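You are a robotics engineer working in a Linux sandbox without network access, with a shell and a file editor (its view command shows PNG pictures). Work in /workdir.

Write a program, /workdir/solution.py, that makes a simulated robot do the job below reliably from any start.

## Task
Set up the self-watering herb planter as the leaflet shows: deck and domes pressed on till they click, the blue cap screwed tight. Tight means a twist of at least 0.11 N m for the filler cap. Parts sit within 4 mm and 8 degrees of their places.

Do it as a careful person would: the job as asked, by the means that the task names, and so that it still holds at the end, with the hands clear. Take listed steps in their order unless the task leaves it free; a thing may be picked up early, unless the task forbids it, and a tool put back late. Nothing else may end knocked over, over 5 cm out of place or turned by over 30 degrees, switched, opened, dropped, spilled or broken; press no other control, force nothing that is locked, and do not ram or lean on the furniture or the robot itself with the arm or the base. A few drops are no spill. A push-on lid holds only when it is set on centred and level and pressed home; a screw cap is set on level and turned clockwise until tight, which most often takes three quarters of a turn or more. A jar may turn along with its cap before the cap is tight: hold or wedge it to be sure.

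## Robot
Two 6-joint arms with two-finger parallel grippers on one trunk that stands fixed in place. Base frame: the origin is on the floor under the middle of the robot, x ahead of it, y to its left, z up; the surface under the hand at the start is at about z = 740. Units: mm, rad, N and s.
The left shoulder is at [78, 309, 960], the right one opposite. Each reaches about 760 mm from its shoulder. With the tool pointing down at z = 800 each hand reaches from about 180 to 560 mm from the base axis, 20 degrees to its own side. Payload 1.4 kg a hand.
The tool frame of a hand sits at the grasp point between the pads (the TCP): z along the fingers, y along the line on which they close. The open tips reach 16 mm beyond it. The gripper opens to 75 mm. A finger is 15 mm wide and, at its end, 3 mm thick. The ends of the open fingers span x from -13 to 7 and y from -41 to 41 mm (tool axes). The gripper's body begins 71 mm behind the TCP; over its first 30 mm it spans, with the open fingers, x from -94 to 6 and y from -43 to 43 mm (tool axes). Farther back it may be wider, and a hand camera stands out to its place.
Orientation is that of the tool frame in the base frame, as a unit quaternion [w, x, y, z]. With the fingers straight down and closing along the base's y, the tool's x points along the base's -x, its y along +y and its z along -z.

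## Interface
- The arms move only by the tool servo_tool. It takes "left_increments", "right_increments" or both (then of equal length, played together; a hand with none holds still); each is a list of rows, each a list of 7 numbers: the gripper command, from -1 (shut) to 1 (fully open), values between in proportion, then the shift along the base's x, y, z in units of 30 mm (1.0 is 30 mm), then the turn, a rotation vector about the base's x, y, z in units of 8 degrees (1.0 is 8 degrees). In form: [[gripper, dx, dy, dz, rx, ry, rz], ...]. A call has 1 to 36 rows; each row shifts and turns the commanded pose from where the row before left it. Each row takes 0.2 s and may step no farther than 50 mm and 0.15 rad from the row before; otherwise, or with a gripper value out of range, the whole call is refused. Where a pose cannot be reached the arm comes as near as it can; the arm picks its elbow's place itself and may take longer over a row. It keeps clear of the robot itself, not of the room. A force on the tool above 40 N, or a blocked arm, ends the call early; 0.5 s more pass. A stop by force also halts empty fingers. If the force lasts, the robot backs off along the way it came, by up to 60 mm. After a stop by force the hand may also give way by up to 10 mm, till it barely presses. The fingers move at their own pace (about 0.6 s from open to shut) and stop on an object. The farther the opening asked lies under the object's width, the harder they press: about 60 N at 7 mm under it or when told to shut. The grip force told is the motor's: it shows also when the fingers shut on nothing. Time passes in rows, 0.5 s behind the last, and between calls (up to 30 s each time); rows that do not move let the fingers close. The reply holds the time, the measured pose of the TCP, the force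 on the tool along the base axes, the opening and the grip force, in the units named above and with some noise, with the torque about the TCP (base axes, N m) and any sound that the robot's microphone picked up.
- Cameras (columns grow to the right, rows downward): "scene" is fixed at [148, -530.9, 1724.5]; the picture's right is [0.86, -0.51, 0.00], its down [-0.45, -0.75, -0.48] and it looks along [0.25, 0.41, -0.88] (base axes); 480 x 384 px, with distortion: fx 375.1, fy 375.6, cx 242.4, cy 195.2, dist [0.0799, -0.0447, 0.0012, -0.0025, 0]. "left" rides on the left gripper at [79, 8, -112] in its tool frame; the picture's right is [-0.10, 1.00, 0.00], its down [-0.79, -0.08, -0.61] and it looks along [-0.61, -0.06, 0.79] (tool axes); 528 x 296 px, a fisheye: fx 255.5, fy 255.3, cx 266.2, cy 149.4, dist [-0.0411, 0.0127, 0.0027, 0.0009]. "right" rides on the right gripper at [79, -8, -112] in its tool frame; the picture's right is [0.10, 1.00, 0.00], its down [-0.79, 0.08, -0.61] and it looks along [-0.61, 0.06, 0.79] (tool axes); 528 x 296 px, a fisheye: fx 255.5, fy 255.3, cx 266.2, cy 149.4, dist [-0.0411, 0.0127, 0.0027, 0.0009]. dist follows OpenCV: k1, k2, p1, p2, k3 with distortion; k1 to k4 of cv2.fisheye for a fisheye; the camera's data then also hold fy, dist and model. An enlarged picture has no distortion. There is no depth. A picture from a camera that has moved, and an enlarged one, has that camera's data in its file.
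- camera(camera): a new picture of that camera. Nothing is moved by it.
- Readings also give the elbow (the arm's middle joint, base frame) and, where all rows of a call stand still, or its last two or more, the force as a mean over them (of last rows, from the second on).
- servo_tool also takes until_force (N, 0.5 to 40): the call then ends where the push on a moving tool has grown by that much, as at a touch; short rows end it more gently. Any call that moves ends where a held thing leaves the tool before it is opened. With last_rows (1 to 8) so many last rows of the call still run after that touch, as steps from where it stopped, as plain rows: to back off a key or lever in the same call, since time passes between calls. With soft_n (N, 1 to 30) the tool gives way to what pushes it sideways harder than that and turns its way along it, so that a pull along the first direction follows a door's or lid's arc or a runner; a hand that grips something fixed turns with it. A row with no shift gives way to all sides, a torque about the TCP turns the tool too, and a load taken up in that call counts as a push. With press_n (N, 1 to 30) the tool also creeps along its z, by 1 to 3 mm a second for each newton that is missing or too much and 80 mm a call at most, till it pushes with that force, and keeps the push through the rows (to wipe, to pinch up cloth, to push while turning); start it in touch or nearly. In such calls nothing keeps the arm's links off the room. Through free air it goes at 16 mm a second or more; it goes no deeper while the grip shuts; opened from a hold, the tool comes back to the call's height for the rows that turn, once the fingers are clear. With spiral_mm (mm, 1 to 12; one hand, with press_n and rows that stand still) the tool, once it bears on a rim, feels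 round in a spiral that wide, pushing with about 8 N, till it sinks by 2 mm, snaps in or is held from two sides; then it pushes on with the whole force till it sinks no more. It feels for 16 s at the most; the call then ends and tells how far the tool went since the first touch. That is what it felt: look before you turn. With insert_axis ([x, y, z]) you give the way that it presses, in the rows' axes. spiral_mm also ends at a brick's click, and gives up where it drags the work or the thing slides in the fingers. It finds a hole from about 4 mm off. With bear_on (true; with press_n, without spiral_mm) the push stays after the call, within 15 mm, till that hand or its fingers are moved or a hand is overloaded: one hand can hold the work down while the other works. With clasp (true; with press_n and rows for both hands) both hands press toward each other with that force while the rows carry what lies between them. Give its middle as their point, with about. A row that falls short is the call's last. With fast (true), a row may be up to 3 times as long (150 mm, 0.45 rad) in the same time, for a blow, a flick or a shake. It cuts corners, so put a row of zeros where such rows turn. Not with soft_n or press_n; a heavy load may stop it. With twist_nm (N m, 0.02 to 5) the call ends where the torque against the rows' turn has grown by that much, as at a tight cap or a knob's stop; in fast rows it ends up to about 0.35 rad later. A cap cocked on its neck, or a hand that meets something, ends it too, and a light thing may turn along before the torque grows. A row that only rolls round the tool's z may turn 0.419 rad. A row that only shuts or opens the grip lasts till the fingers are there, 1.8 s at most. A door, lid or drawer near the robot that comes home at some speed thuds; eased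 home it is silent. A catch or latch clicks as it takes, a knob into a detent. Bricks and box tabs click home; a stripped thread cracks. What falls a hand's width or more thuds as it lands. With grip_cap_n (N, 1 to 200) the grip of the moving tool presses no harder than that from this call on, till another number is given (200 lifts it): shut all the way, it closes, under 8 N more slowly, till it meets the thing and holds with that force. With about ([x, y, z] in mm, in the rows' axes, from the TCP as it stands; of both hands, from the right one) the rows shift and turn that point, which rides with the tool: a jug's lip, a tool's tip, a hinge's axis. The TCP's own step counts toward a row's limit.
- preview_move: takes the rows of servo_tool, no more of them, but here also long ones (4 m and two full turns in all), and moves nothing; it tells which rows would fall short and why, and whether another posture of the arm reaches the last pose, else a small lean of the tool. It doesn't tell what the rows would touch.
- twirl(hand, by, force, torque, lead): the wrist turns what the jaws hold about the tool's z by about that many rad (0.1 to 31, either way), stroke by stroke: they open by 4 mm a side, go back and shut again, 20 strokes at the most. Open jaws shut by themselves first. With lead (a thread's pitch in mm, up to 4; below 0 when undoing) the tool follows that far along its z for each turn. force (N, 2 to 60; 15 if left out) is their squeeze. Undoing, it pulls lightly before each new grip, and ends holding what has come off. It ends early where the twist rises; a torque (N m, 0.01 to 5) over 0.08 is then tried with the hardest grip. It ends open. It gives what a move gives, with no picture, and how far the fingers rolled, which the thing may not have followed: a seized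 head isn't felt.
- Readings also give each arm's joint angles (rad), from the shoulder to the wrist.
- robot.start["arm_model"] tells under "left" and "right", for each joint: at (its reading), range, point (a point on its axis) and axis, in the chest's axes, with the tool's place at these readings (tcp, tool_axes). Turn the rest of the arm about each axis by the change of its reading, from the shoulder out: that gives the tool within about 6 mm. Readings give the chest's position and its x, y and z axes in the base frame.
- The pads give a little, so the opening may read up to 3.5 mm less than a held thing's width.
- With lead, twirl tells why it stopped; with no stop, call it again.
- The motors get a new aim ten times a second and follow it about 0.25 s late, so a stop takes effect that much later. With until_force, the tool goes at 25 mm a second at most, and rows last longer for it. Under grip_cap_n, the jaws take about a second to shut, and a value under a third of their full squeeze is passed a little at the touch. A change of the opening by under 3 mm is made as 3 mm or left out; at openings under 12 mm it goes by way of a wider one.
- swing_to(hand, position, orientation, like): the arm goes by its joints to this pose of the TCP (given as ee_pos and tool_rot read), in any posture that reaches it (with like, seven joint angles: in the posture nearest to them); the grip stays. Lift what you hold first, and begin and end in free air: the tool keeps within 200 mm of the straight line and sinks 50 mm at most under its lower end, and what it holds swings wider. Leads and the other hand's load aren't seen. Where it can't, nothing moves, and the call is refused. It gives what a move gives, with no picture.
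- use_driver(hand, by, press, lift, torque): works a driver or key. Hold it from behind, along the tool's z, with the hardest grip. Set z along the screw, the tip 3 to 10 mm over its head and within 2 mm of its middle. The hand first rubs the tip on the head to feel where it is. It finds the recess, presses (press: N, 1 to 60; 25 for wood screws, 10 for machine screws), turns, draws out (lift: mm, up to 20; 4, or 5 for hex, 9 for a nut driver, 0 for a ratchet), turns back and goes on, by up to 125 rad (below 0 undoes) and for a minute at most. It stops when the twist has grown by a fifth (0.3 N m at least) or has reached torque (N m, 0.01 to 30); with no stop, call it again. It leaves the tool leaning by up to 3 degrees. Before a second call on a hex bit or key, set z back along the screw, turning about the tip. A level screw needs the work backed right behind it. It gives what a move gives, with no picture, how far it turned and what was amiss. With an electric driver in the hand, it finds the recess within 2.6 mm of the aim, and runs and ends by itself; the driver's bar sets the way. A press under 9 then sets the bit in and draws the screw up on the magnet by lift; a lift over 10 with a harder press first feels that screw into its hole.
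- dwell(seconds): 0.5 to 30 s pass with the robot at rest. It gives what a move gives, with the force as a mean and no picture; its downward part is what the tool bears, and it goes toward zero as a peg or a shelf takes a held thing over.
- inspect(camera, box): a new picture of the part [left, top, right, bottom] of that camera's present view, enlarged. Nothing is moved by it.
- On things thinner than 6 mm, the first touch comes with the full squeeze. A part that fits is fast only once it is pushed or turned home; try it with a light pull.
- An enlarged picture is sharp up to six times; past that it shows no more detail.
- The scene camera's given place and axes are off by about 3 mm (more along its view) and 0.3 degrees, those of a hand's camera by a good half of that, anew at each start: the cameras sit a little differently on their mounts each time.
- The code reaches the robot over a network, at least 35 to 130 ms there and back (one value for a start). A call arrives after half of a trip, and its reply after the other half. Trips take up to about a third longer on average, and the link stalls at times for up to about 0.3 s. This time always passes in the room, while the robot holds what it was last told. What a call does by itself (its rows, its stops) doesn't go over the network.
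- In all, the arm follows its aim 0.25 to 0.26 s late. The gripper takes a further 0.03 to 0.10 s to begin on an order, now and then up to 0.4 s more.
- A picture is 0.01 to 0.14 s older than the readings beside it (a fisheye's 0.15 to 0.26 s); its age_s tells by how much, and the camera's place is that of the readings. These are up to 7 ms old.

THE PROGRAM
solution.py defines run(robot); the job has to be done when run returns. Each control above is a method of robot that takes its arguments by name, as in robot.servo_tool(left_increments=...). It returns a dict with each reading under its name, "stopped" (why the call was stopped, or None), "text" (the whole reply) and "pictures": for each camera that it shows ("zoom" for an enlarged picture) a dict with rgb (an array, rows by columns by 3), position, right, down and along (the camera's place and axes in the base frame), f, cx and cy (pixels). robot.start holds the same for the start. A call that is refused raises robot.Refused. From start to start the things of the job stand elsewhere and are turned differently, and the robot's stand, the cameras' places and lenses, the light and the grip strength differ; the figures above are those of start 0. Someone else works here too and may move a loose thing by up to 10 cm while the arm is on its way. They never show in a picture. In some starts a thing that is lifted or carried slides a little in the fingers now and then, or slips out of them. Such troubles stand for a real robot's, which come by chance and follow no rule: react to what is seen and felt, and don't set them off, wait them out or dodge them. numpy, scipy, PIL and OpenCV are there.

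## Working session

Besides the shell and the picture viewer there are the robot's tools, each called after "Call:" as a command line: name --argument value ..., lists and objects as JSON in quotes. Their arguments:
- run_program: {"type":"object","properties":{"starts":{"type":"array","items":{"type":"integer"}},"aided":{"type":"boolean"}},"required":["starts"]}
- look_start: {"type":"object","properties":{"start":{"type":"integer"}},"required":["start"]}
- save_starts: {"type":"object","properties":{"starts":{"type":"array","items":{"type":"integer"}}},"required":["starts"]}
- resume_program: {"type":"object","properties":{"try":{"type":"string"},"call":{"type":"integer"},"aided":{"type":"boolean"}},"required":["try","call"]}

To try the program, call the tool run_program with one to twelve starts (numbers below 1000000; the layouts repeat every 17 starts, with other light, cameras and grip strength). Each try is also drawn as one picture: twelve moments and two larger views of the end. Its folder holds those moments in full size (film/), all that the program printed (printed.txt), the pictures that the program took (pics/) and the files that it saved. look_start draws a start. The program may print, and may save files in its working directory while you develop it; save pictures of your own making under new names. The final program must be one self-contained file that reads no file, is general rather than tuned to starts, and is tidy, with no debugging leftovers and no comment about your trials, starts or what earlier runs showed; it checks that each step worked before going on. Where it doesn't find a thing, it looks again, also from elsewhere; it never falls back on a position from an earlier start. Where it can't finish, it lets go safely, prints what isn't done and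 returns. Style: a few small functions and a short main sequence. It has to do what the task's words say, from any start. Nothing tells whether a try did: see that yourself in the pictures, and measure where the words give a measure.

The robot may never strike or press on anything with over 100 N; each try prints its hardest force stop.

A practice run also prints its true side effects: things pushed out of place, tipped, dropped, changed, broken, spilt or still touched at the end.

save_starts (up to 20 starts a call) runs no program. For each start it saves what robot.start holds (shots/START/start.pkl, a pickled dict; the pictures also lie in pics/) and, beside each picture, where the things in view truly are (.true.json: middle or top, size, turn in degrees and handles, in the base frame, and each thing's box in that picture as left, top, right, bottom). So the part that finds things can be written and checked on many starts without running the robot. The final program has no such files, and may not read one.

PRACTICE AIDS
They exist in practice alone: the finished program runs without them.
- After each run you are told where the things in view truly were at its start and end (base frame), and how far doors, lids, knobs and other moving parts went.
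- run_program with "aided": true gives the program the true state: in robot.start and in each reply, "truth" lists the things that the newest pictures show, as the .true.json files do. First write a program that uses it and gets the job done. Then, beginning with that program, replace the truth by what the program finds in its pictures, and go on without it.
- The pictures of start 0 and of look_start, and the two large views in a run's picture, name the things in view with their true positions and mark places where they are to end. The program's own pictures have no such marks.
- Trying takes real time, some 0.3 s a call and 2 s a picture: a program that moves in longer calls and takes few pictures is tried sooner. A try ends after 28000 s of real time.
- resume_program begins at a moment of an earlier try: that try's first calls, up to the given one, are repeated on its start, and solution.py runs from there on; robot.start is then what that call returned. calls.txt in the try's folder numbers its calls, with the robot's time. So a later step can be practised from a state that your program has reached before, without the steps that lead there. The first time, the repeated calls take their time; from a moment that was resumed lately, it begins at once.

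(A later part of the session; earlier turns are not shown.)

```bash
cd /workdir && cat src/g_plan.py
```

```text
# ---------------------------------------------------------------- keeping clear

class Thing:
    """Something at a pose on another thing, in a hand (on an arm) or in the room (on nothing)."""

    def __init__(self, kind, local, on=None, mouth=0.0, fall=0.0):
        self.kind, self.local, self.on, self.mouth, self.fall = kind, local, on, mouth, fall
        self.fitted, self.grasp = False, None

    @property
    def place(self):
        return self.local if self.on is None else self.on.place @ self.local

    @place.setter
    def place(self, frame):
        self.local = frame if self.on is None else inv(self.on.place) @ frame

    @property
    def root(self):
        """The lowest of the things that this one rests on."""
        return self.on.root if isinstance(self.on, Thing) else self

    @property
    def lying(self):
        return self.place[2, 2] < 0.9

    @property
    def aimed_at(self):
        """Where the fingers go for it; one that lies is aimed at higher, and the rest is felt."""
        return raised(self.place, 5.0 * self.lying)

    def hand_to(self, other):
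        frame, self.on = self.place, other
        self.place = frame


def post(top, radius, x=0.0, y=0.0):
    return x, y, top, 0, 0, radius, 0


def crate(top, a, b, x=0.0, y=0.0, slope=0.0):
    return x, y, top, a, b, 0, slope


# Each thing as upright blocks that the hand has to keep off.
BLOCKS = {
    "room": [crate(0, 2000, 2000), crate(120, 166, 600), crate(600, 100, 80)],
    "leaflet": [crate(140, 212, 72, 0, 72, 1.88)],
    "holder": [crate(17, 76, 25)],
    "rack": [crate(RACK_Z, 45, 22), crate(RACK_Z + 14, 11, 8)],
    "trough": [crate(RIM, 150, 1.5, 0, 58.5), crate(RIM, 150, 1.5, 0, -58.5), crate(RIM, 1.5, 60, 148.5),
               crate(RIM, 1.5, 60, -148.5), crate(FLOOR, 150, 60), post(28, 14, *FLOAT_XY),
               *(post(20, 9.5, x, CUP_Y) for x in CUP_X)],
    "deck": [crate(DECK_TOP, 150, 60), crate(34, 35, 4, *FIN_XY), post(24, 13, *NECK_XY),
             *(crate(26, 10.4, 6.9, x, SLOT_Y) for x in CUP_X)],
    "wick": [post(40, 5)], "float": [post(17, 9), post(82, 3)], "cup": [post(31, 25), post(43, 20)],
    "pellet": [post(47, 16)], "dome": [post(45, 24)], "cap": [post(17, 18)],
    **{name: [crate(44, 18, 2.5)] for name in MARKERS},
}


def blocks_of(things):
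    rows = []
    for thing in things:
        frame, blocks = thing.place, BLOCKS[thing.kind]
        if thing.lying:
            frame = pose(frame[:3, 3], yaw=np.arctan2(frame[1, 2], frame[0, 2]))
            points = apply(inv(frame) @ thing.place, SHAPES[thing.kind].points)
            low, high = points.min(0), points.max(0)
            blocks = [crate(high[2], *(high - low)[:2] / 2, *(high + low)[:2] / 2)]
        rows += [(*apply(frame, block[:3]), yaw_of(frame), *block[3:]) for block in blocks]
    return np.array(rows, np.float32)


# The robot keeps its hands off its own body, going by its readings.
ROBOT = blocks_of([Thing("room", pose((0, 0, TABLE)))])[1:]


def clearances(points, blocks):
    """Distances from points to each block; below zero inside it."""
    def joined(p, q):
        return np.sqrt(np.maximum(p, 0) ** 2 + np.maximum(q, 0) ** 2) + np.minimum(np.maximum(p, q), 0)

    x, y, z, yaw, a, b, radius, slope = blocks.T
    dx, dy, dz = (points[..., k, None].astype(np.float32) - middle for k, middle in enumerate((x, y, z)))
    along, across = dx * np.cos(yaw) + dy * np.sin(yaw), dy * np.cos(yaw) - dx * np.sin(yaw)
    side = joined(np.abs(along) - a, np.abs(across) - b) - radius
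    return joined(side, (dz - slope * np.clip(across, -b, b)) / np.hypot(1, slope))


@cache
def hand_balls(opening):
    """The hand as balls (x, y, z, radius) in the tool's axes."""
    balls = [(86, -9, -121, 13), (86, 9, -121, 13), (55, 0, -130, 6), (25, 0, -135, 6)]
    balls += [(-44, 0, z, 40) for z in (-140, -190, -240)] + [(-85, 0, -175, 45)]
    balls += [(x, y, z, 6) for x in np.linspace(-88, 0, 6) for y in np.linspace(-44, 44, 6) for z in (-68, -100)
              if z > -70 or abs(y) > 40 or x in (0, -88)]
    heights, backs, thicknesses = np.array(FINGER[::-1]).T
    for z in np.linspace(16, -62, 11):
        back, thick = np.interp(z, heights, backs), np.interp(z, heights, thicknesses)
        section = [(x, thick) for x in np.linspace(back, 6.5, int(2.8 - back / 11))] + [(back, 0), (6.5, 0)]
        balls += [(x, side * (opening / 2 + y), z, 0) for x, y in section for side in (1, -1)]
    balls = np.array(balls, float)
    balls[:, 3] += 0.03 * norm(balls[:, :3] - (0, 0, 16), axis=1)
    return balls


SIGHT_LINE = np.linspace((55, 0, -72, 6), (20, 0, -12, 6), 8)


def part_balls(kind, local=np.eye(4)):
    points = SHAPES[kind].points[::len(SHAPES[kind].points) // 40 + 1]
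    if kind == "deck":
        points = np.array([(x, y, 0) for x in np.linspace(-150, 150, 21) for y in np.linspace(-60, 60, 9)])
    return np.c_[apply(local, points), np.zeros(len(points))]


def room_for(frames, balls, blocks):
    """For each pose of a set of balls their least distance to each block that is near."""
    points = balls[:, :3] @ np.swapaxes(frames[..., :3, :3], -1, -2) + frames[..., None, :3, 3]
    reach = norm(balls[:, :3], axis=1).max() + 40
    near = clearances(frames[..., :3, 3].reshape(-1, 3), blocks).min(0) < reach
    return (clearances(points, blocks[near | (np.arange(len(blocks)) == 0)]) - balls[:, 3, None].astype(np.float32)).min(-2)


def way_to(arm, goal, balls, blocks):
    """Joint angles, and speeds for them, of a way to a pose that stays well clear of all blocks."""
    def legs(tool):
        rise = max(TABLE + 135 - apply(tool, balls[:, :3])[:, 2].min(), 0)
        outward = (tool[:3, 3] - arm.base[:3, 3]) * (1, 1, 0)
        shifts = [UP * height + outward / norm(outward) * reach for height in (0, rise / 2, rise, rise + 50)
                  for reach in (0, -40, 40, -80, -130, 90)]
        found = [(norm(shift), arm.line(pose(shift) @ tool, start=tool)) for shift in shifts]
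        return [(length, leg) for length, leg in found if np.isfinite(leg).all() and leg[-1, 2] > min(leg[0, 2], 0.9) - 0.01]

    start, last = arm.joints, arm.solve(goal)
    if np.isnan(last).any():
        raise OutOfReach(f"the {arm.side} arm does not reach")
    outs, ins = legs(arm.place) or [(0, start[None])], legs(goal)
    best = (-np.inf,)
    for _, out, back in sorted(((a + b, out, back) for a, out in outs for b, back in ins), key=lambda way: way[0])[:250]:
        middle = np.linspace(out[-1], back[-1], int(np.abs(out[-1] - back[-1]).max() / 0.07) + 2)
        path = np.vstack([start, out[1::2], middle, back[-2::-2], last])
        tools = arm.forward(path)
        room = room_for(tools, balls, blocks).min(-1)
        gone = np.r_[0, np.cumsum(norm(np.diff(tools[:, :3, 3], axis=0), axis=1))]
        wanted = np.minimum(np.minimum(room[0] + 0.2 * gone, room[-1] + 0.2 * (gone[-1] - gone)), 28)
        spare = min((room - 0.85 * wanted).min(), 0)
        best = max(best, (spare, path, np.clip(room * 1.2, 14, 40)), key=lambda way: way[0])
        if spare == 0:
            break
    trace("way", best[0])  # DEV
    return best[1], best[2]


# ---------------------------------------------------------------- choosing grasps

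LIFT = 18.0
TILTS = (-45, -30, -15, 0, 10, 20, 28, 35, 41, 47, 52, 57, 62)
SIDE_TILTS = (-110, -90, -70, -55, 75, 90, 110)
# Where the fingers may take a part: x, y, height of their tips, heading, and the part's width there.
HANDLES = {
    "wick": [(0, 0, 21, 0, 10), (0, 0, 29, 0, 10)], "float": [(0, 0, 56, 0, 6)], "cup": [(0, 0, 34.5, 0, 40)],
    "pellet": [(0, 0, 31, 0, 32), (0, 0, 38, 0, 32)], "dome": [(0, 0, 16, 0, 48), (0, 0, 26, 0, 48)],
    "cap": [(0, 0, 4.5, 0, 35), (0, 0, 8, 0, 35)], "button": [(0, 0, 0, 0, 0)],
    "deck": [(CUP_X[1], SLOT_Y, 15, 90, 20.8), (*FIN_XY, 16, -90, 70), (*FIN_XY, 16, 0, 8), (*FIN_XY, 16, 180, 8)],
    **{name: [(0, 0, 26, 90, 36)] for name in MARKERS},
}


class Grasp:
    """The pose of an arm's tool in the axes of the part that it takes."""

    def __init__(self, arm, kind, handle, tilt):
        x, y, height, heading, self.width = handle
        self.arm, slant = arm, np.sin(tilt)
        self.short = height > HANDLES[kind][0][2] + 3
        self.blind = kind == "deck" and heading % 180 == 0
        tips = tool_pose((x, y, height + (6.75 - 5 * abs(slant)) * abs(slant)), rad(heading), tilt)
        self.hold = tips @ pose((0.5 - 5 * slant, 0, np.interp(abs(tilt), (1.1, 1.55), (-16, -11))))

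    @property
    def tilt(self):
        return np.arctan2(-self.hold[2, 0], -self.hold[2, 2])

    def backed(self, tools, share=1.0):
        """Where the hand waits and looks before it goes to the tool poses; steeply above them where room is short."""
        back, up = (5, 35) if self.short else (40, 20)
        return raised(tools @ pose((0, 0, -back * share)), up * share)

    def strain(self, places, mouth, taking, blocks):
        """What speaks against the grasp with the part at each of the places: reach, slant, things in the way or in sight."""
        tools = places @ self.hold
        stages = np.array([raised(tools, mouth + LIFT), tools, *(self.backed(raised(tools, mouth), u) for u in (0.5, 1))])
        joints = self.arm.solve(stages)
        limits = np.minimum(joints - LOW, HIGH - joints).min(0)
        bend = joints[..., 2].min(0) - 0.24
        cost = 1.5 * (1 + tools[:, 2, 2]) + 4 * tools[:, 2, 1] ** 2 + 0.3 * self.short + 2 * np.maximum(1.05 - bend, 0) ** 2
        cost += 15 * (np.maximum(0.22 - limits, 0) ** 2).sum(1) + joints[1, :, 4:] ** 2 @ (0.2, 0.03)
        fine = (bend > 0.3) & (limits > 0.04).all(1) & (tools[:, 2, 2] < -0.3)
        if fine.any():
            balls = hand_balls(min(self.width + (20 if taking else 8), OPEN))
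            room = room_for(stages[1:, fine], balls, blocks).min(0)
            cost[fine] += (np.maximum(1 - room / 14, 0) ** 2).sum(1) + 4 * np.maximum(2 - room, 0).sum(1)
            as_read = self.arm.as_read(joints[1, fine] - self.arm.offsets)
            cost[fine] += 2 * np.maximum(1 - room_for(as_read, balls[:2], ROBOT).min(1), 0)
            if taking:
                cost[fine] += np.clip(-0.5 * room_for(stages[1, fine], SIGHT_LINE, blocks).min(1), 0, 5)
        return np.where(fine, cost, np.inf)


def all_grasps(arms, kind, tilts=TILTS):
    return [Grasp(arm, kind, handle, rad(tilt)) for arm in arms for handle in HANDLES[kind] for tilt in tilts]


def spins(kind):
    """The turns about its own axis that make no difference to a part."""
    return spin(2, rad(np.arange(0, 360, 360 if kind == "deck" else 180 if kind in MARKERS else 10)))


def best_turns(grasps, spot, blocks, taking):
    """For each grasp the least strain at a spot, and the turn of the part that has it."""
    turns = spins(spot.kind)
    costs = np.array([grasp.strain(spot.aimed_at @ turns, spot.mouth, taking, blocks) for grasp in grasps])
    return costs.min(1), turns[costs.argmin(1)]


def cheapest_start(costs, goals):
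    """The cost of the cheapest series of moves from the first spot to one of the next few, and where it goes first.

    Costs holds the strain of each grasp at each spot."""
    moves = (costs[:, None] + costs).min(2) + 1.0
    to_go = np.full(len(costs), np.inf)
    to_go[1:goals + 1] = 0
    for _ in range(3):
        to_go[1:] = np.minimum(to_go, (moves + to_go).min(1))[1:]
    return (moves[0] + to_go).min(), (moves[0] + to_go).argmin()


def next_move(arms, thing, goals, rests, blocks, shun, whim):
    """The first of the cheapest series of moves that brings a part to one of the goals, by way of rests if need be.

    Gives the grasp and the spot to go to; both the part's and the spot's axes are turned to suit the grasp.
    Shun is what speaks against going on with the grasp that holds the part now. Whim gives each of so many
    grasps a cost of its own, so that one that failed is not tried over and over."""
    grasps = all_grasps(arms, thing.kind, TILTS + SIDE_TILTS * bool(thing.lying and not thing.grasp))
    if thing.grasp:
        thing.grasp.hold = inv(thing.local)
        grasps.insert(0, thing.grasp)
        options = [(np.r_[0, np.full(len(grasps) - 1, np.inf)], [np.eye(4)])]
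    else:
        costs, turns = best_turns(grasps, thing, blocks, True)
        options = [(costs + whim(len(grasps)), turns)]
    steepest = 0.6 if thing.kind in ("wick", "float", "cup") else 0.85
    unfit = np.array([np.inf if grasp.blind else 100 * max(grasp.tilt - steepest, 0) ** 2 for grasp in grasps])
    unfit[0] += shun
    for goal in goals:
        costs, turns = best_turns(grasps, goal, blocks, False)
        options.append((costs + unfit * bool(goal.mouth), turns))
    least = options[0][0].min() + min(option[0].min() for option in options[1:])
    spots, upright = [thing, *goals], [rest for rest in rests if not rest.lying]
    for more, enough in (([], least + 2.2), (upright, 11), ([rest for rest in rests if rest.lying], 0)):
        spots += more
        options += [best_turns(grasps, spot, blocks, True) for spot in more]
        cost, k = cheapest_start(np.array([option[0] for option in options]), len(goals))
        if cost <= enough:
            break
    trace("plan", thing.kind, cost, k)  # DEV
    if cost > 40:
        raise Trouble(f"there is no way to bring the {thing.kind} to its place")
    chosen = (options[0][0] + options[k][0]).argmin()
    for n in (0, k):
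        spots[n].local = spots[n].local @ options[n][1][chosen]
    return grasps[chosen], spots[k]
```

```bash
cd /workdir && cat src/h_bench.py
```

```text
# ---------------------------------------------------------------- the bench

COUNTS = {"wick": 3, "float": 1, "cup": 3, "pellet": 3, "dome": 3, "cap": 1, **dict.fromkeys(MARKERS, 1)}
# Places to look from and to wait at, as Arm.around takes them.
LOOKOUTS = ((30, 240, 990, 0, -5), (35, 340, 980, 0, 10), (35, 440, 900, 0, 0), (28, 510, 910, 45, 25),
            (48, 510, 915, -45, 30), (40, 430, 900, -15, 42), (60, 430, 920, -65, 5), (10, 420, 900, 60, 10),
            (5, 500, 930, -45, 25), (-5, 490, 920, 0, 22), (-25, 490, 930, 15, 20), (-35, 400, 930, 0, 10),
            (-5, 330, 930, 0, 0), (-10, 230, 980, 0, -5), (-45, 260, 980, 0, -5))
PARKED = (-35, 310, 990, 0, 12)
# How far a thing may lie from where it is thought to be: shifts and turns.
LOOSELY, ROUGHLY, NEARLY = (12, 12, 12, 0.2, 0.2, 0.2), (15, 15, 6, 0.03, 0.03, 0.2), (4, 4, 3, 0.015, 0.015, 0.05)


class Bench:
    """The arms and all that is known of the table."""

    def __init__(self, robot):
        self.robot, self.sounds = robot, []
        self.arms = [Arm(robot, side, self.sounds) for side in HANDS]
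        self.things, self.table = [Thing("room", pose((0, 0, TABLE)))], None
        self.trough = self.deck = self.wood = self.active = self.deck_home = None
        self.chance = np.random.default_rng(0)

    def loose(self, kind):
        return [thing for thing in self.things if thing.kind == kind and not thing.fitted]

    def fitted(self, kind):
        return [thing for thing in self.things if thing.kind == kind and thing.fitted]

    def blocks(self, *but):
        return blocks_of([thing for thing in self.things if not thing.grasp and thing not in but])

    def balls(self, arm):
        return np.vstack([hand_balls(round(max(arm.opening, arm.opening_asked)))]
                         + [part_balls(thing.kind, thing.local) for thing in self.things if thing.on is arm])

    def shape_of(self, thing):
        return "planter" if thing is self.trough and self.deck.on is thing else thing.kind

    def travel(self, arm, goal):
        """Takes a hand through free air to a pose; the other one first gets out of the way."""
        if self.active not in (arm, None):
            self.park(self.active)
        self.active = arm
        arm.relax()
        for _ in range(3):
            if arm.follow(*way_to(arm, goal, self.balls(arm), self.blocks())):
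                return
        raise OutOfReach(f"the {arm.side} arm was stopped on its way")

    def park(self, arm):
        self.travel(arm, arm.around(*PARKED))
        self.active = None

    def look(self, arm, at=None):
        """A picture from a hand's camera, enlarged around some points if any are given."""
        if at is None:
            view = View(self.robot.camera(camera=arm.side)["pictures"][arm.side], self.wood)
            self.wood = view.wood
        else:
            pixels = project(arm.lens, apply(inv(arm.camera), at))
            half = np.clip(np.ptp(pixels, axis=0).max() / 2 + 14, 45, 140)
            size = np.array(arm.lens["rgb"].shape[1::-1])
            middle = np.clip((pixels.min(0) + pixels.max(0)) / 2, half, size - half)
            box = np.r_[middle - half, middle + half].round().astype(int).tolist()
            view = View(self.robot.inspect(camera=arm.side, box=box)["pictures"]["zoom"], self.wood, True)
        view.camera, view.hiders = arm.camera, own_fingers(arm.mount, arm.opening)
        return view

    def look_at(self, arm, thing, *more):
        """A picture that is enlarged around a part and some more points, unless the part is large."""
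        shape = SHAPES[thing.kind]
        return self.look(arm, np.vstack([apply(thing.place, shape.points), *more]) if shape.radius < 100 else None)

    def look_round(self, scatter, near=None):
        """Yields arms with their views of the table from many places, never twice from quite the same."""
        if near is not None:
            yield self.active, self.look(self.active)
        for arm in sorted(self.arms, key=lambda arm: arm is not self.active):
            arm.opening_asked = OPEN * (not arm.holding)
            goals = [arm.around(*(lookout + scatter * self.chance.uniform((-8, -25, 0, -15, -5), (8, 0, 40, 15, 8))))
                     for lookout in LOOKOUTS]
            if near is not None:
                goals.sort(key=lambda goal: norm(apply(goal, (-40, 0, 150)) - near))
            for goal in goals:
                if np.isfinite(arm.solve(goal)).all() and room_for(goal[None], self.balls(arm), self.blocks()).min() > 18:
                    self.travel(arm, goal)
                    yield arm, self.look(arm)

    def hiders(self, view, thing):
        """The solids that may cover a thing in a view, with their poses in the camera's axes."""
        name = self.shape_of(thing)
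        return view.hiders + [
            (solid, inv(view.camera) @ other.place) for other in self.things
            if other.kind in SHAPES and other is not thing and not (name == "planter" and other is self.deck)
            and norm(other.place[:3, 3] - thing.place[:3, 3]) < SHAPES[other.kind].radius + SHAPES[name].radius + 110
            for solid in SHAPES[other.kind].covers]

    def sight(self, views, thing, doubt, span=10.0, slide=0.0, least=0.5, guesses=(), allowed=lambda place: True):
        """Corrects a thing's pose by pictures from one place, also starting from guesses; tells whether it was there."""
        camera, name, hiders = views[0].camera, self.shape_of(thing), self.hiders(views[0], thing)
        if thing.lying:
            doubt = np.repeat([max(doubt[:3]), max(doubt[3:])], 3)
        seen, share, _ = best_fit(views, SHAPES[name], inv(camera) @ [thing.place, *guesses], doubt, hiders, span, slide,
                                  lambda placed: allowed(camera @ placed))
        trace("sighted", views, name, inv(camera) @ thing.place, seen, share, hiders, doubt, span, slide)  # DEV
        if share > least:
            thing.place = camera @ seen
        return share > least

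    def survey(self):
        """Finds all that is on the table, and on the way learns how far the arms' readings are off."""
        looks, places = [], {}
        for arm in self.arms:
            self.park(arm)
        for attempt in range(3):
            for arm, view in self.look_round(attempt):
                looks.append((arm, arm.reading - arm.slack, view))
                trace("view", arm.side, arm.reading, arm.slack, arm.seen_mount, view.lens)  # DEV
            for arm in self.arms:
                arm.seen_mount = find_mount([view for by, _, view in looks if by is arm], arm.seen_mount)
            places = find_oblongs(self.arms, looks)
            for arm, joints, view in looks:
                view.camera = arm.forward(joints + arm.offsets) @ arm.mount
            if len(places) == 2 and (self.take_stock([view for _, _, view in looks], places) or attempt):
                return
        raise Trouble("trough or deck is nowhere to be seen")

    def take_stock(self, views, places):
        """Lists the things that the views show; tells whether all parts are among them."""
        self.trough, self.deck = Thing("trough", places["trough"]), Thing("deck", places["deck"])
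        self.deck_home, self.table = places["deck"], table_top(views)
        self.things[1:] = [self.trough, self.deck, Thing("leaflet", find_leaflet(views))]
        room = clearances(at_height(GRID, 1), self.blocks(self.things[0])).min(-1) * self.table
        self.things.append(Thing("holder", find_holder(views)))
        found = [(score, kind, place) for kind, bulk in BULK.items() for place, score in peaks(
            sum(evidence(view, kind, bulk) for view in views) * (room > max(bulk[2] - 3, 3)), 2 * bulk[3] + 8)]
        for score, kind, place in sorted(found, key=lambda item: -item[0]):
            taken = any(norm(thing.place[:2, 3] - place) < BULK[thing.kind][2] + BULK[kind][2]
                        for thing in self.things if thing.kind in BULK)
            if not taken and len(self.loose(kind)) < COUNTS[kind]:
                self.things.append(Thing(kind, pose((*place, TABLE))))
                trace("stock", kind, place, score)  # DEV
        markers = [thing for thing in self.things if thing.kind in MARKERS]
        row = min([(0, -1)] + [a.place[:2, 3] - b.place[:2, 3] for a in markers for b in markers], key=lambda way: way[1])
        for marker in markers:
            marker.place, marker.mouth = pose(marker.place[:3, 3] + UP * RACK_Z, yaw=np.arctan2(row[1], row[0])), 14.0
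            self.things.append(Thing("rack", pose(-RACK_Z * UP), marker))
        return all(len(self.loose(kind)) == count for kind, count in COUNTS.items())

    def floor(self, places):
        """How high above the table a part would lie at places."""
        floors = np.zeros(places.shape[:-1])
        for thing, top in ((self.trough, FLOOR), (self.deck, DECK_TOP)):
            inside = (np.abs(apply(inv(thing.place), at_height(places, 0))[..., :2]) < (150, 60)).all(-1)
            floors = np.where(inside, thing.place[2, 3] + top - TABLE, floors)
        return floors

    def find(self, thing, near=None):
        """Looks for a thing that is not where it was thought to be: from here, then from all round."""
        trace("say", "find", thing.kind, thing.place[:3, 3])  # DEV
        for arm, view in self.look_round(1, thing.place[:3, 3] if near is None else near):
            if self.discover_oblong(view, thing) if thing.kind in OBLONGS else self.discover(arm, view, thing):
                trace("say", "found", thing.kind, thing.place[:3, 3], np.degrees(lean(thing.place, np.eye(4))))  # DEV
                return
        raise Trouble(f"the {thing.kind} is nowhere to be seen")

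    def discover_oblong(self, view, thing):
        found = sight_oblong(view, view.camera, view.hiders, self.shape_of(thing), thing.place)
        if found:
            place = view.camera @ found[0]
            thing.place = place if place[:3, 0] @ thing.place[:3, 0] > 0 else place @ HALF_TURN
        return found

    def discover(self, arm, view, thing):
        """Looks closely at a part's last place and at likely spots of a view; tells whether it stands or lies at one."""
        def could_be_at(place):
            points = apply(place, SHAPES[kind].points)
            resting = abs(points[:, 2].min() - TABLE - self.floor(points.mean(0)[:2])) < 8
            steady = abs(place[2, 2]) < 0.3 or place[2, 2] > 0.99 and kind not in MARKERS
            shown, whole = (len(edge_points(view, SHAPES[kind], inv(view.camera) @ place, hiders, 2.0)[0])
                            for hiders in (self.hiders(view, thing), ()))
            stayed = norm((place - last)[:3, 3]) < 12 + thing.mouth and place[2, 2] > 0.95
            return (stayed or resting and steady and shown > 0.5 * whole) and all(norm(others - place[:3, 3], axis=1) > 12)

        kind, floors, last = thing.kind, self.floor(GRID), thing.place
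        others = np.reshape([other.place[:3, 3] for other in self.things if other.kind == kind and other is not thing], (-1, 3))
        score = evidence(view, kind, FLAT_BULK if kind in MARKERS else BULK[kind], floors)
        if kind == "wick":
            score = np.maximum(score, evidence(view, kind, FLAT_BULK, floors))
        for other in others:
            score[norm(GRID - other[:2], axis=-1) < BULK[kind][3] + 10] = 0
        spots = [pose(at_height(place, self.floor(place))) for place, _ in peaks(score * self.table, 25, 0.06)[:3]]
        tries = [(thing.local, thing.on, thing.mouth, [])] + [(at, None, 0.0, at @ lying_poses(kind, 24)) for at in spots]
        for thing.local, thing.on, thing.mouth, guesses in tries:
            points = np.vstack([apply(guess, SHAPES[kind].points) for guess in (thing.place, *guesses)])
            if (view.shows(apply(inv(view.camera), points)).mean() > 0.9
                    and self.sight([self.look(arm, points)], thing, LOOSELY, 6, 14, 0.7, guesses, could_be_at)):
                return True
        thing.local, thing.on, thing.mouth, _ = tries[0]
        return False
```

```bash
cd /workdir && cat src/d_arm.py src/e_find.py
```

```text
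# ---------------------------------------------------------------- arms

UPPER_ARM, FOREARM, WRIST_LINK = 264.05, np.array([-59.9, 245.0]), 74.0
WRIST_TO_TCP = np.array([43.9, 0.0, 166.3])
LOW = np.array([-2.5, -1.45, 0.12, -1.47, -1.45, -1.98])
HIGH = np.array([2.5, 1.98, 2.95, 1.47, 1.45, 1.98])
STIFFNESS = np.array([80.0, 80, 80, 10, 10, 10])
# In rad of the command: what friction and sag take, and the play that the readings do not show.
FRICTION = np.array([10, 28, 16.5, 18, 18, 20]) / 1000
SAG = np.array([0, -5, -3, -1, 0, 0]) / 1000
PLAY = np.array([2.5, 0.5, 0.5, 2.5, 1.5, 0]) / 1000
OPEN = 75.0


def spin(axis, angles):
    """Poses that are turned about the x, y or z axis by each of the angles."""
    frames = np.tile(np.eye(4), np.shape(angles) + (1, 1))
    i, j = (axis + 1) % 3, (axis + 2) % 3
    frames[..., i, i] = frames[..., j, j] = np.cos(angles)
    frames[..., j, i] = np.sin(angles)
    frames[..., i, j] = -frames[..., j, i]
    return frames


LINKS = ((2, (0, 0, 0)), (1, (20, 0, 0)), (1, (0, 0, UPPER_ARM)), (1, (FOREARM[0], 0, FOREARM[1])),
         (0, (0, 0, WRIST_LINK)), (2, (0, 0, 0)))


def chain(base, joints):
    """The poses of the six joints and of the tool."""
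    frames = [base]
    for k, (axis, shift) in enumerate(LINKS):
        frames.append(frames[-1] @ pose(shift) @ spin(axis, joints[..., k]))
    return frames[1:] + [frames[-1] @ pose(WRIST_TO_TCP)]


def jacobian(base, joints, point=None):
    """How each joint shifts and turns the tool, or a point that rides with it."""
    *frames, tool = chain(base, joints)
    axes = np.array([frame[:3, axis] for frame, (axis, _) in zip(frames, LINKS)])
    return np.vstack([np.cross(axes, (tool[:3, 3] if point is None else point) - np.array(frames)[:, :3, 3]).T, axes.T])


def solve_joints(base, tools):
    """Joint angles for tool poses, elbow up; not a number where the arm is too short."""
    tools = inv(base) @ tools
    wrist = tools[..., :3, 3] - tools[..., :3, :3] @ WRIST_TO_TCP
    first = np.arctan2(wrist[..., 1], wrist[..., 0])
    local = spin(2, -first) @ tools
    pitch = np.arctan2(local[..., 0, 2], local[..., 2, 2]) % (2 * np.pi)
    out = np.hypot(wrist[..., 0], wrist[..., 1]) - 20 - WRIST_LINK * np.sin(pitch)
    up = wrist[..., 2] - WRIST_LINK * np.cos(pitch)
    length = norm(FOREARM)
    cosine = (out ** 2 + up ** 2 - UPPER_ARM ** 2 - length ** 2) / (2 * UPPER_ARM * length)
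    bend = np.arccos(np.where(np.abs(cosine) <= 1, cosine, np.nan))
    second = np.arctan2(out, up) - np.arctan2(length * np.sin(bend), UPPER_ARM + length * np.cos(bend))
    third = bend - np.arctan2(*FOREARM)
    return np.stack([first, second, third, pitch - second - third, -np.arcsin(np.clip(local[..., 1, 2], -1, 1)),
                     np.arctan2(local[..., 1, 0], local[..., 1, 1])], -1)


def eased(count):
    """Shares of a way, row by row, that start softly and end more softly."""
    speed = np.minimum(np.minimum(np.arange(1, count + 1) / 2, np.arange(count, 0, -1) / 4), 1)
    return np.cumsum(speed) / speed.sum()


class Arm:
    """One arm, steered in its joints so that their friction can be allowed for.

    Joint angles and poses are the true ones as far as they are known: the readings plus learned offsets."""

    def __init__(self, robot, side, sounds):
        self.robot, self.side, self.sounds = robot, side, sounds
        self.inward = 1 if side == "right" else -1
        self.base = self.true_base = pose((60, -300 * self.inward, 960))
        self.offsets, self.slack, self.bias = np.zeros(6), np.zeros(6), SAG
        self.friction, self.opening_asked, self.burden, self.holding = FRICTION, OPEN, 0.0, False
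        self.read(robot.start)
        self.aim = self.as_read(self.reading)
        self.lens = robot.start["pictures"][side]
        self.mount = self.seen_mount = inv(self.aim) @ camera_pose(self.lens)

    def as_read(self, joints):
        return chain(self.base, joints)[-1]

    def forward(self, joints):
        return chain(self.true_base, joints)[-1]

    def solve(self, tools):
        """Joint angles for tool poses; not a number where they are out of reach."""
        joints = solve_joints(self.true_base, tools)
        fine = ((joints - self.offsets > LOW) & (joints - self.offsets < HIGH)).all(-1, keepdims=True)
        return np.where(fine, joints, np.nan)

    def around(self, bearing, radius, height, heading=0.0, tilt=0.0):
        """A tool pose told from the shoulder, in degrees that count toward the other arm."""
        bearing, heading = rad(bearing) * self.inward, rad(bearing + heading) * self.inward
        place = self.base[:2, 3] + radius * np.array([np.cos(bearing), np.sin(bearing)])
        return tool_pose((*place, height), heading, rad(tilt))

    @property
    def joints(self):
        return self.reading + self.offsets - self.slack

    @property
    def place(self):
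        return self.forward(self.joints)

    @property
    def camera(self):
        return self.place @ self.mount

    def read(self, reply):
        joints = np.delete(reply[self.side + "_joint angles"], 2) - (0, 0, 0, 0, np.pi / 2, 0)
        joints *= (self.inward, 1, 1, 1, self.inward, self.inward)
        rates = jacobian(self.base, joints)[:3]
        miss = reply[self.side + "_ee_pos"] - self.as_read(joints)[:3, 3]
        self.reading = joints + rates.T @ np.linalg.solve(rates @ rates.T + np.eye(3) * 200 ** 2, miss)
        self.opening, self.reply = reply[self.side + "_opening"], reply

    def send(self, commands, **options):
        """Plays joint commands, one a row; tells whether all of them ran."""
        rows, grip = [], self.opening_asked / OPEN * 2 - 1
        for target in self.as_read(np.array(commands)) if len(commands) else [self.aim]:
            step = gap(self.aim, target)
            parts = int(np.ceil(max(norm(step[:3]) / 49, norm(step[3:]) / 0.148, 1)))
            rows += [[grip, *(step / parts / np.repeat([30, rad(8)], 3)).tolist()]] * parts
            self.aim = target
        for batch in np.array_split(rows, (len(rows) + 35) // 36):
            self.read(self.robot.servo_tool(**{self.side + "_increments": batch.tolist()}, **options))
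            text = self.reply["text"]
            trace("sent", self, len(batch))  # DEV
            self.sounds += re.findall(r"\b(snap|pop)\b", text)
            stopped = self.reply["stopped"] or "now the measured one" in text or "out of reach" in text
            if stopped:
                self.aim = self.as_read(self.reading)
                self.relax()
            if self.holding and self.opening < 2:
                raise Dropped
            if stopped:
                return False
        return True

    def relax(self):
        """Sets the command outright to where the arm is, which also clears what its increments have drifted."""
        aim = self.as_read(self.reading + self.bias + self.load(self.burden * UP, self.joints))
        x, y, z, w = Rotation.from_matrix(aim[:3, :3]).as_quat()
        with suppress(self.robot.Refused):
            self.read(self.robot.swing_to(hand=self.side, position=aim[:3, 3].tolist(), orientation=[w, x, y, z],
                                          like=list(self.reply[self.side + "_joint angles"])))
            self.aim = aim
        trace("relax", self, self.aim is aim)  # DEV

    def drag(self, joints):
        """What friction takes of the commands; at the shoulder it grows with the reach."""
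        reach = norm(chain(np.eye(4), joints)[4][:2, 3])
        return self.friction + np.eye(6)[1] * (reach - 415) * 6e-5

    def load(self, force, joints):
        """How far the commands have to lie beyond the joints for the fingertips to exert a force."""
        tips = apply(self.forward(joints), (0, 0, 10))
        return force @ jacobian(self.true_base, joints, tips)[:3] / 1000 / STIFFNESS

    def follow(self, path, speeds=40.0, push=0.0, free=True, least=6, **options):
        """Goes through joint angles at speeds in mm a row, and ends pushing down with a force."""
        path = np.vstack([self.joints, path])
        tools = self.forward(path)
        steps = np.array([gap(a, b) for a, b in zip(tools, tools[1:])])
        effort = np.maximum(norm(steps[:, :3], axis=1), norm(steps[:, 3:], axis=1) * 330) / speeds
        effort = np.r_[0, np.cumsum(np.maximum(effort, np.abs(np.diff(path, axis=0)).max(1) / 0.2) + 1e-6)]
        times = eased(max(least, int(effort[-1] + 3))) * effort[-1]
        course = np.vstack([path[:1], np.stack([np.interp(times, effort, joint) for joint in path.T], 1)])
        way, mark, commands = np.zeros(6), path[0], []
        for k, joints in enumerate(course):
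            ahead = course[min(k + (3 if k == 0 else 1), len(course) - 1)] - mark
            moving = (np.abs(ahead) > 0.0015) | (ahead * way > 0)
            way, mark = np.where(moving, np.sign(ahead), way), np.where(moving, joints, mark)
            self.slack = np.where(way == 0, self.slack, way * PLAY)
            still = joints - self.offsets + self.slack + self.bias + self.load(self.burden * UP, joints)
            commands.append(still + way * self.drag(joints))
        last, load = commands[-1], self.load(-push * UP, path[-1])
        ending = [last + load / 2, last + load, last + load] if push else [last, still]
        done = self.send([(commands[0] + self.reading + self.bias) / 2, *commands, *ending], **options)
        trace("follow", self, path, way, free and done and not push)  # DEV
        if done and free and not push:
            miss = np.clip(path[-1] - self.joints, -0.015, 0.015) * (np.abs(course[-1] - course[-6:][0]) > 0.003)
            self.bias = np.clip(self.bias + 0.2 * miss, SAG - 0.015, SAG + 0.015)
            self.friction = np.clip(self.friction + 0.1 * miss * way, FRICTION * 0.6, FRICTION * 1.6)
        return done

    def line(self, *tools, start=None):
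        """Joint angles along straight ways from pose to pose."""
        frames = []
        for a, b in zip((self.place if start is None else start, *tools), tools):
            step = gap(a, b)
            count = int(max(norm(step[:3]) / 10, norm(step[3:]) / 0.05)) + 1
            frames += [pose(a[:3, 3] + step[:3] * u, turn(step[3:] * u) @ a[:3, :3])
                       for u in np.linspace(0, 1, count + 1)[1:]]
        return self.solve(np.array(frames))

    def glide(self, *tools, speed=12.0, **options):
        path = self.line(*tools)
        if np.isnan(path[-1]).any():
            raise OutOfReach(f"the {self.side} arm does not reach")
        return self.follow(path[~np.isnan(path).any(1)], speed, **options)

    def trim(self, frame, goal, free_way, radius=18.0):
        """Brings a pose that rides with the tool in line with a goal, by the wrist, which is the most exact.

        It may lie off along the free way, and may lean; its yaw counts as a shift at the radius."""
        wanted = np.zeros((3, 6))
        wanted[:2, :3], wanted[2, 5] = np.linalg.svd(free_way[None])[2][1:], radius
        local, before = inv(self.place) @ frame, np.inf
        for _ in range(3):
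            frame = self.place @ local
            miss = wanted @ gap(frame, goal)
            if not 0.9 < norm(miss) < before:
                break
            rates, before = wanted @ jacobian(self.true_base, self.joints, frame[:3, 3])[:, 3:], norm(miss)
            step = np.linalg.solve(rates.T @ rates + 200 * np.eye(3), rates.T @ miss)
            self.follow([self.joints + np.r_[0, 0, 0, np.clip(step, -0.05, 0.05)]], least=3)

    def dip(self, frame, goal, depth, radius=18.0):
        """Lowers a pose that rides with the tool to a goal, by the shoulder alone so that it cannot stray.

        From there it goes on straight down by a depth, with the wrist's help."""
        local = inv(self.place) @ frame
        rates = jacobian(self.true_base, self.joints, frame[:3, 3])[:3]
        self.trim(frame, goal, rates[:, 1], radius)
        entry = self.joints + np.eye(6)[1] * min(goal[2, 3] - 1.5 - (self.place @ local)[2, 3], 0) / rates[2, 1]
        rates = rates * (0, 1, 0, 1, 1, 0)
        step = rates.T @ np.linalg.solve(rates @ rates.T + 40 ** 2 * np.eye(3), -depth * UP)
        self.follow([entry, entry + step], np.array([4, 2.5]), free=False)

    def rub(self, frame, goal, sway):
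        """Drags a pose that rides with the tool round a goal under it, in a growing spiral and swaying about its axis."""
        angles, sizes = np.linspace(0, 7 * np.pi, 29), np.linspace(0.25, 1, 29)
        frames = [pose(9 * size * np.array([np.cos(angle), np.sin(angle), 0])) @ goal
                  @ pose(yaw=sway * size * np.sin(1.4 * angle)) for angle, size in zip(angles, sizes)]
        path = self.solve(np.array([*frames, goal, raised(goal, -2.5)]) @ inv(frame) @ self.place)
        if np.isfinite(path).all():
            self.follow(path, np.r_[7 * sizes, 4, 2], free=False)

    def bear(self, force):
        """Pushes for a moment with a force on what the fingertips rest on."""
        start, load = self.reading + self.bias, self.load(force, self.joints)
        load += np.sign(load) * self.drag(self.joints) * (np.abs(load) > 0.02)
        rows = int(norm(gap(self.as_read(start), self.as_read(start + load))[:3]) / 46) + 1
        ramp = start + np.linspace(0, 1, rows + 1)[:, None] * load
        self.send([*ramp[1:], ramp[-1], ramp[-1], *ramp[-2::-1]])

    def grip(self, opening, force=200):
        self.opening_asked = float(np.clip(opening, 0, OPEN))
        self.send([], grip_cap_n=force)


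# ---------------------------------------------------------------- finding

FINGERTIPS = Shape([Solid(piece.points * (1, side, 1) + (0, side * OPEN / 2, 0), "finger")
                    for piece in FINGER_PIECES[:2] for side in (1, -1)])
FINGER_BIAS = np.array([0.0, 0.0, -2.0])
ANYWHERE = (40, 40, 40, 0.12, 0.12, 0.2)
# The colour that each of the large things shows from above, and at what height.
OBLONGS = {"trough": ("trough", 40), "deck": ("deck", DECK_TOP), "planter": ("deck", TOP)}


def on_level(view, camera, pixels, height):
    """Where the lines of sight through pixels meet a level plane."""
    ways = rays(view.lens, pixels) @ camera[:3, :3].T
    return camera[:3, 3] + ways * ((height - camera[2, 3]) / np.minimum(ways[:, 2], -1e-3))[:, None]


def in_workspace(points):
    return (points[..., 0] > 170) & (points[..., 0] < 860) & (np.abs(points[..., 1] - 70) < 680)


def patches(view, colour, least):
    """The pixels of each patch of that colour, largest first."""
    mask = cv2.morphologyEx((view.mask(colour) > 0.5).astype(np.uint8), cv2.MORPH_OPEN, np.ones((2, 2), np.uint8))
    _, labels, stats, _ = cv2.connectedComponentsWithStats(mask)
    order = 1 + np.argsort(-stats[1:, cv2.CC_STAT_AREA])[:20]
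    return [np.argwhere(labels == k)[:, ::-1] for k in order if stats[k, cv2.CC_STAT_AREA] >= least]


def best_fit(views, shape, guesses, doubt, hiders, span=10.0, slide=0.0, allowed=lambda placed: True):
    """The best allowed one of the fits that begin at several poses, each also slid onto the shape's colour."""
    fits = []
    for guess in guesses:
        starts = [guess] + ([slide_onto(views[0], shape, guess, hiders, slide)] if slide else [])
        fits += [fit_shape(views, shape, start, doubt, hiders, span, guess) for start in starts]
    return max((fit for fit in fits if allowed(fit[0])), key=lambda fit: fit[1], default=(np.eye(4), 0.0, None))


def oblong_guesses(view, camera, kind):
    """Poses that a trough or a deck may have, going by the patches of its colour."""
    guesses, (colour, height) = [], OBLONGS[kind]
    for pixels in patches(view, colour, 1500)[:3]:
        points = on_level(view, camera, pixels[::5], TABLE + height)
        middle, size, angle = cv2.minAreaRect(points[:, :2].astype(np.float32))
        if in_workspace(points).mean() > 0.95 and 170 < max(size) < 420 and 70 < min(size) < 230:
            yaw = rad(angle) + (size[0] < size[1]) * np.pi / 2
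            spare = max(300 - max(size), 0) / 2
            guesses += [pose((*middle, TABLE), yaw=yaw) @ pose((shift, 0, 0), yaw=end)
                        for shift in ((-spare, spare) if spare > 15 else (0,)) for end in (0, np.pi)]
    return guesses


def calibrate(arms, sightings, places):
    """Fits the arms' errors, the cameras' mounts and the places of trough and deck to their sightings."""
    kinds = sorted(places)
    spread = np.tile([0.04] * 6 + [0.8] * 3 + [0.004] * 3 + [3, 0.015, 0.015], len(arms))
    by, joints, kind, seen, whitening = zip(*sightings)
    by, kind = [arms.index(arm) for arm in by], [kinds.index(name) for name in kind]

    def unpack(values):
        errors = values[:len(spread)].reshape(len(arms), -1)
        return (errors[:, :6], np.array([arm.seen_mount @ nudge(e[6:12]) for arm, e in zip(arms, errors)]),
                np.array([arm.base @ nudge(np.r_[0, 0, e[12:], 0]) for arm, e in zip(arms, errors)]),
                np.array([pose((x, y, TABLE), yaw=yaw) for x, y, yaw in values[len(spread):].reshape(-1, 3)]))

    def misses(values):
        offsets, mounts, bases, spots = unpack(values)
        off = inv(chain(bases[by], joints + offsets[by])[-1] @ mounts[by] @ seen) @ spots[kind]
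        off = np.einsum("nij,nj->ni", whitening, np.c_[off[:, :3, 3], turn_vector(off[:, :3, :3])])
        return np.r_[values[:len(spread)] / spread, off.ravel()]

    flat = np.ravel([(*places[name][:2, 3], yaw_of(places[name])) for name in kinds])
    found = least_squares(misses, np.r_[0 * spread, flat], x_scale="jac", loss="soft_l1", f_scale=3, max_nfev=25)
    *errors, spots = unpack(found.x)
    for arm, error in zip(arms, zip(*errors)):
        arm.offsets, arm.mount, arm.true_base = error
    trace("calibrated", found.fun[len(spread):].reshape(-1, 6), found.x[:len(spread)])  # DEV
    return dict(zip(kinds, spots))


HALF_TURN = pose(yaw=np.pi)


def own_fingers(mount, opening):
    """The gripper's solids in the axes of its camera."""
    return gripper_pieces(inv(mount), opening)


def find_mount(views, mount):
    """The camera's pose on the tool, from where the open fingers are seen."""
    fits = [fit_shape([view], FINGERTIPS, inv(mount), (3, 3, 3, 0.003, 0.003, 0.003))[0] for view in views]
    shift = np.median([(mount @ fit)[:3, 3] for fit in fits], axis=0)
    return pose(FINGER_BIAS - shift) @ mount


def sight_oblong(view, camera, hiders, kind, known):
    """Fits trough or deck in a picture; also tells how much better it fits this way round than the other."""
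    shape, fit = SHAPES[kind], (None, 0.0, None)
    if known is not None:
        fit = best_fit([view], shape, [inv(camera) @ known], ANYWHERE, hiders, 16, 50)
    if fit[1] < 0.75:
        guesses = [inv(camera) @ guess for guess in oblong_guesses(view, camera, kind)]
        fit = max(fit, best_fit([view], shape, guesses, ANYWHERE, hiders, 20), key=lambda fit: fit[1])
    if fit[1] < 0.5 or len(edge_points(view, shape, fit[0], hiders)[0]) < 70:
        return None
    fits = [fit_shape([view], shape, fit[0] @ end, ANYWHERE, hiders, 4) for end in (np.eye(4), HALF_TURN)]
    fits.sort(key=lambda fit: -fit[1])
    return (*fits[0], fits[0][1] - fits[1][1]) if fits[0][1] > 0.68 else None


def find_oblongs(arms, looks):
    """Poses of trough and deck from looks (arm, joint readings, view); calibrates the arms on the way."""
    places, votes, sightings = {}, {"trough": 0.0, "deck": 0.0}, []
    for arm in arms:
        arm.mount = arm.seen_mount
    for arm, joints, view in looks:
        camera, count = arm.forward(joints + arm.offsets) @ arm.mount, len(sightings)
        for kind in votes:
            known = places[kind] @ (HALF_TURN if votes[kind] < 0 else np.eye(4)) if kind in places else None
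            found = sight_oblong(view, camera, own_fingers(arm.mount, OPEN), kind, known)
            trace("sight", kind, found and found[1], found and found[3])  # DEV
            if found:
                seen, _, covariance, lead = found
                if places.setdefault(kind, camera @ seen)[:3, 0] @ (camera @ seen)[:3, 0] < 0:
                    seen, lead = seen @ HALF_TURN, -lead
                votes[kind] += lead
                noise = covariance + np.diag(np.square([1.0, 1.0, 1.0, 0.005, 0.005, 0.005]))
                sightings.append((arm, joints, kind, seen, np.linalg.cholesky(inv(noise)).T))
        if len(sightings) > count:
            places = calibrate(arms, sightings, places)
    return {kind: place @ HALF_TURN if votes[kind] < 0 else place for kind, place in places.items()}
```

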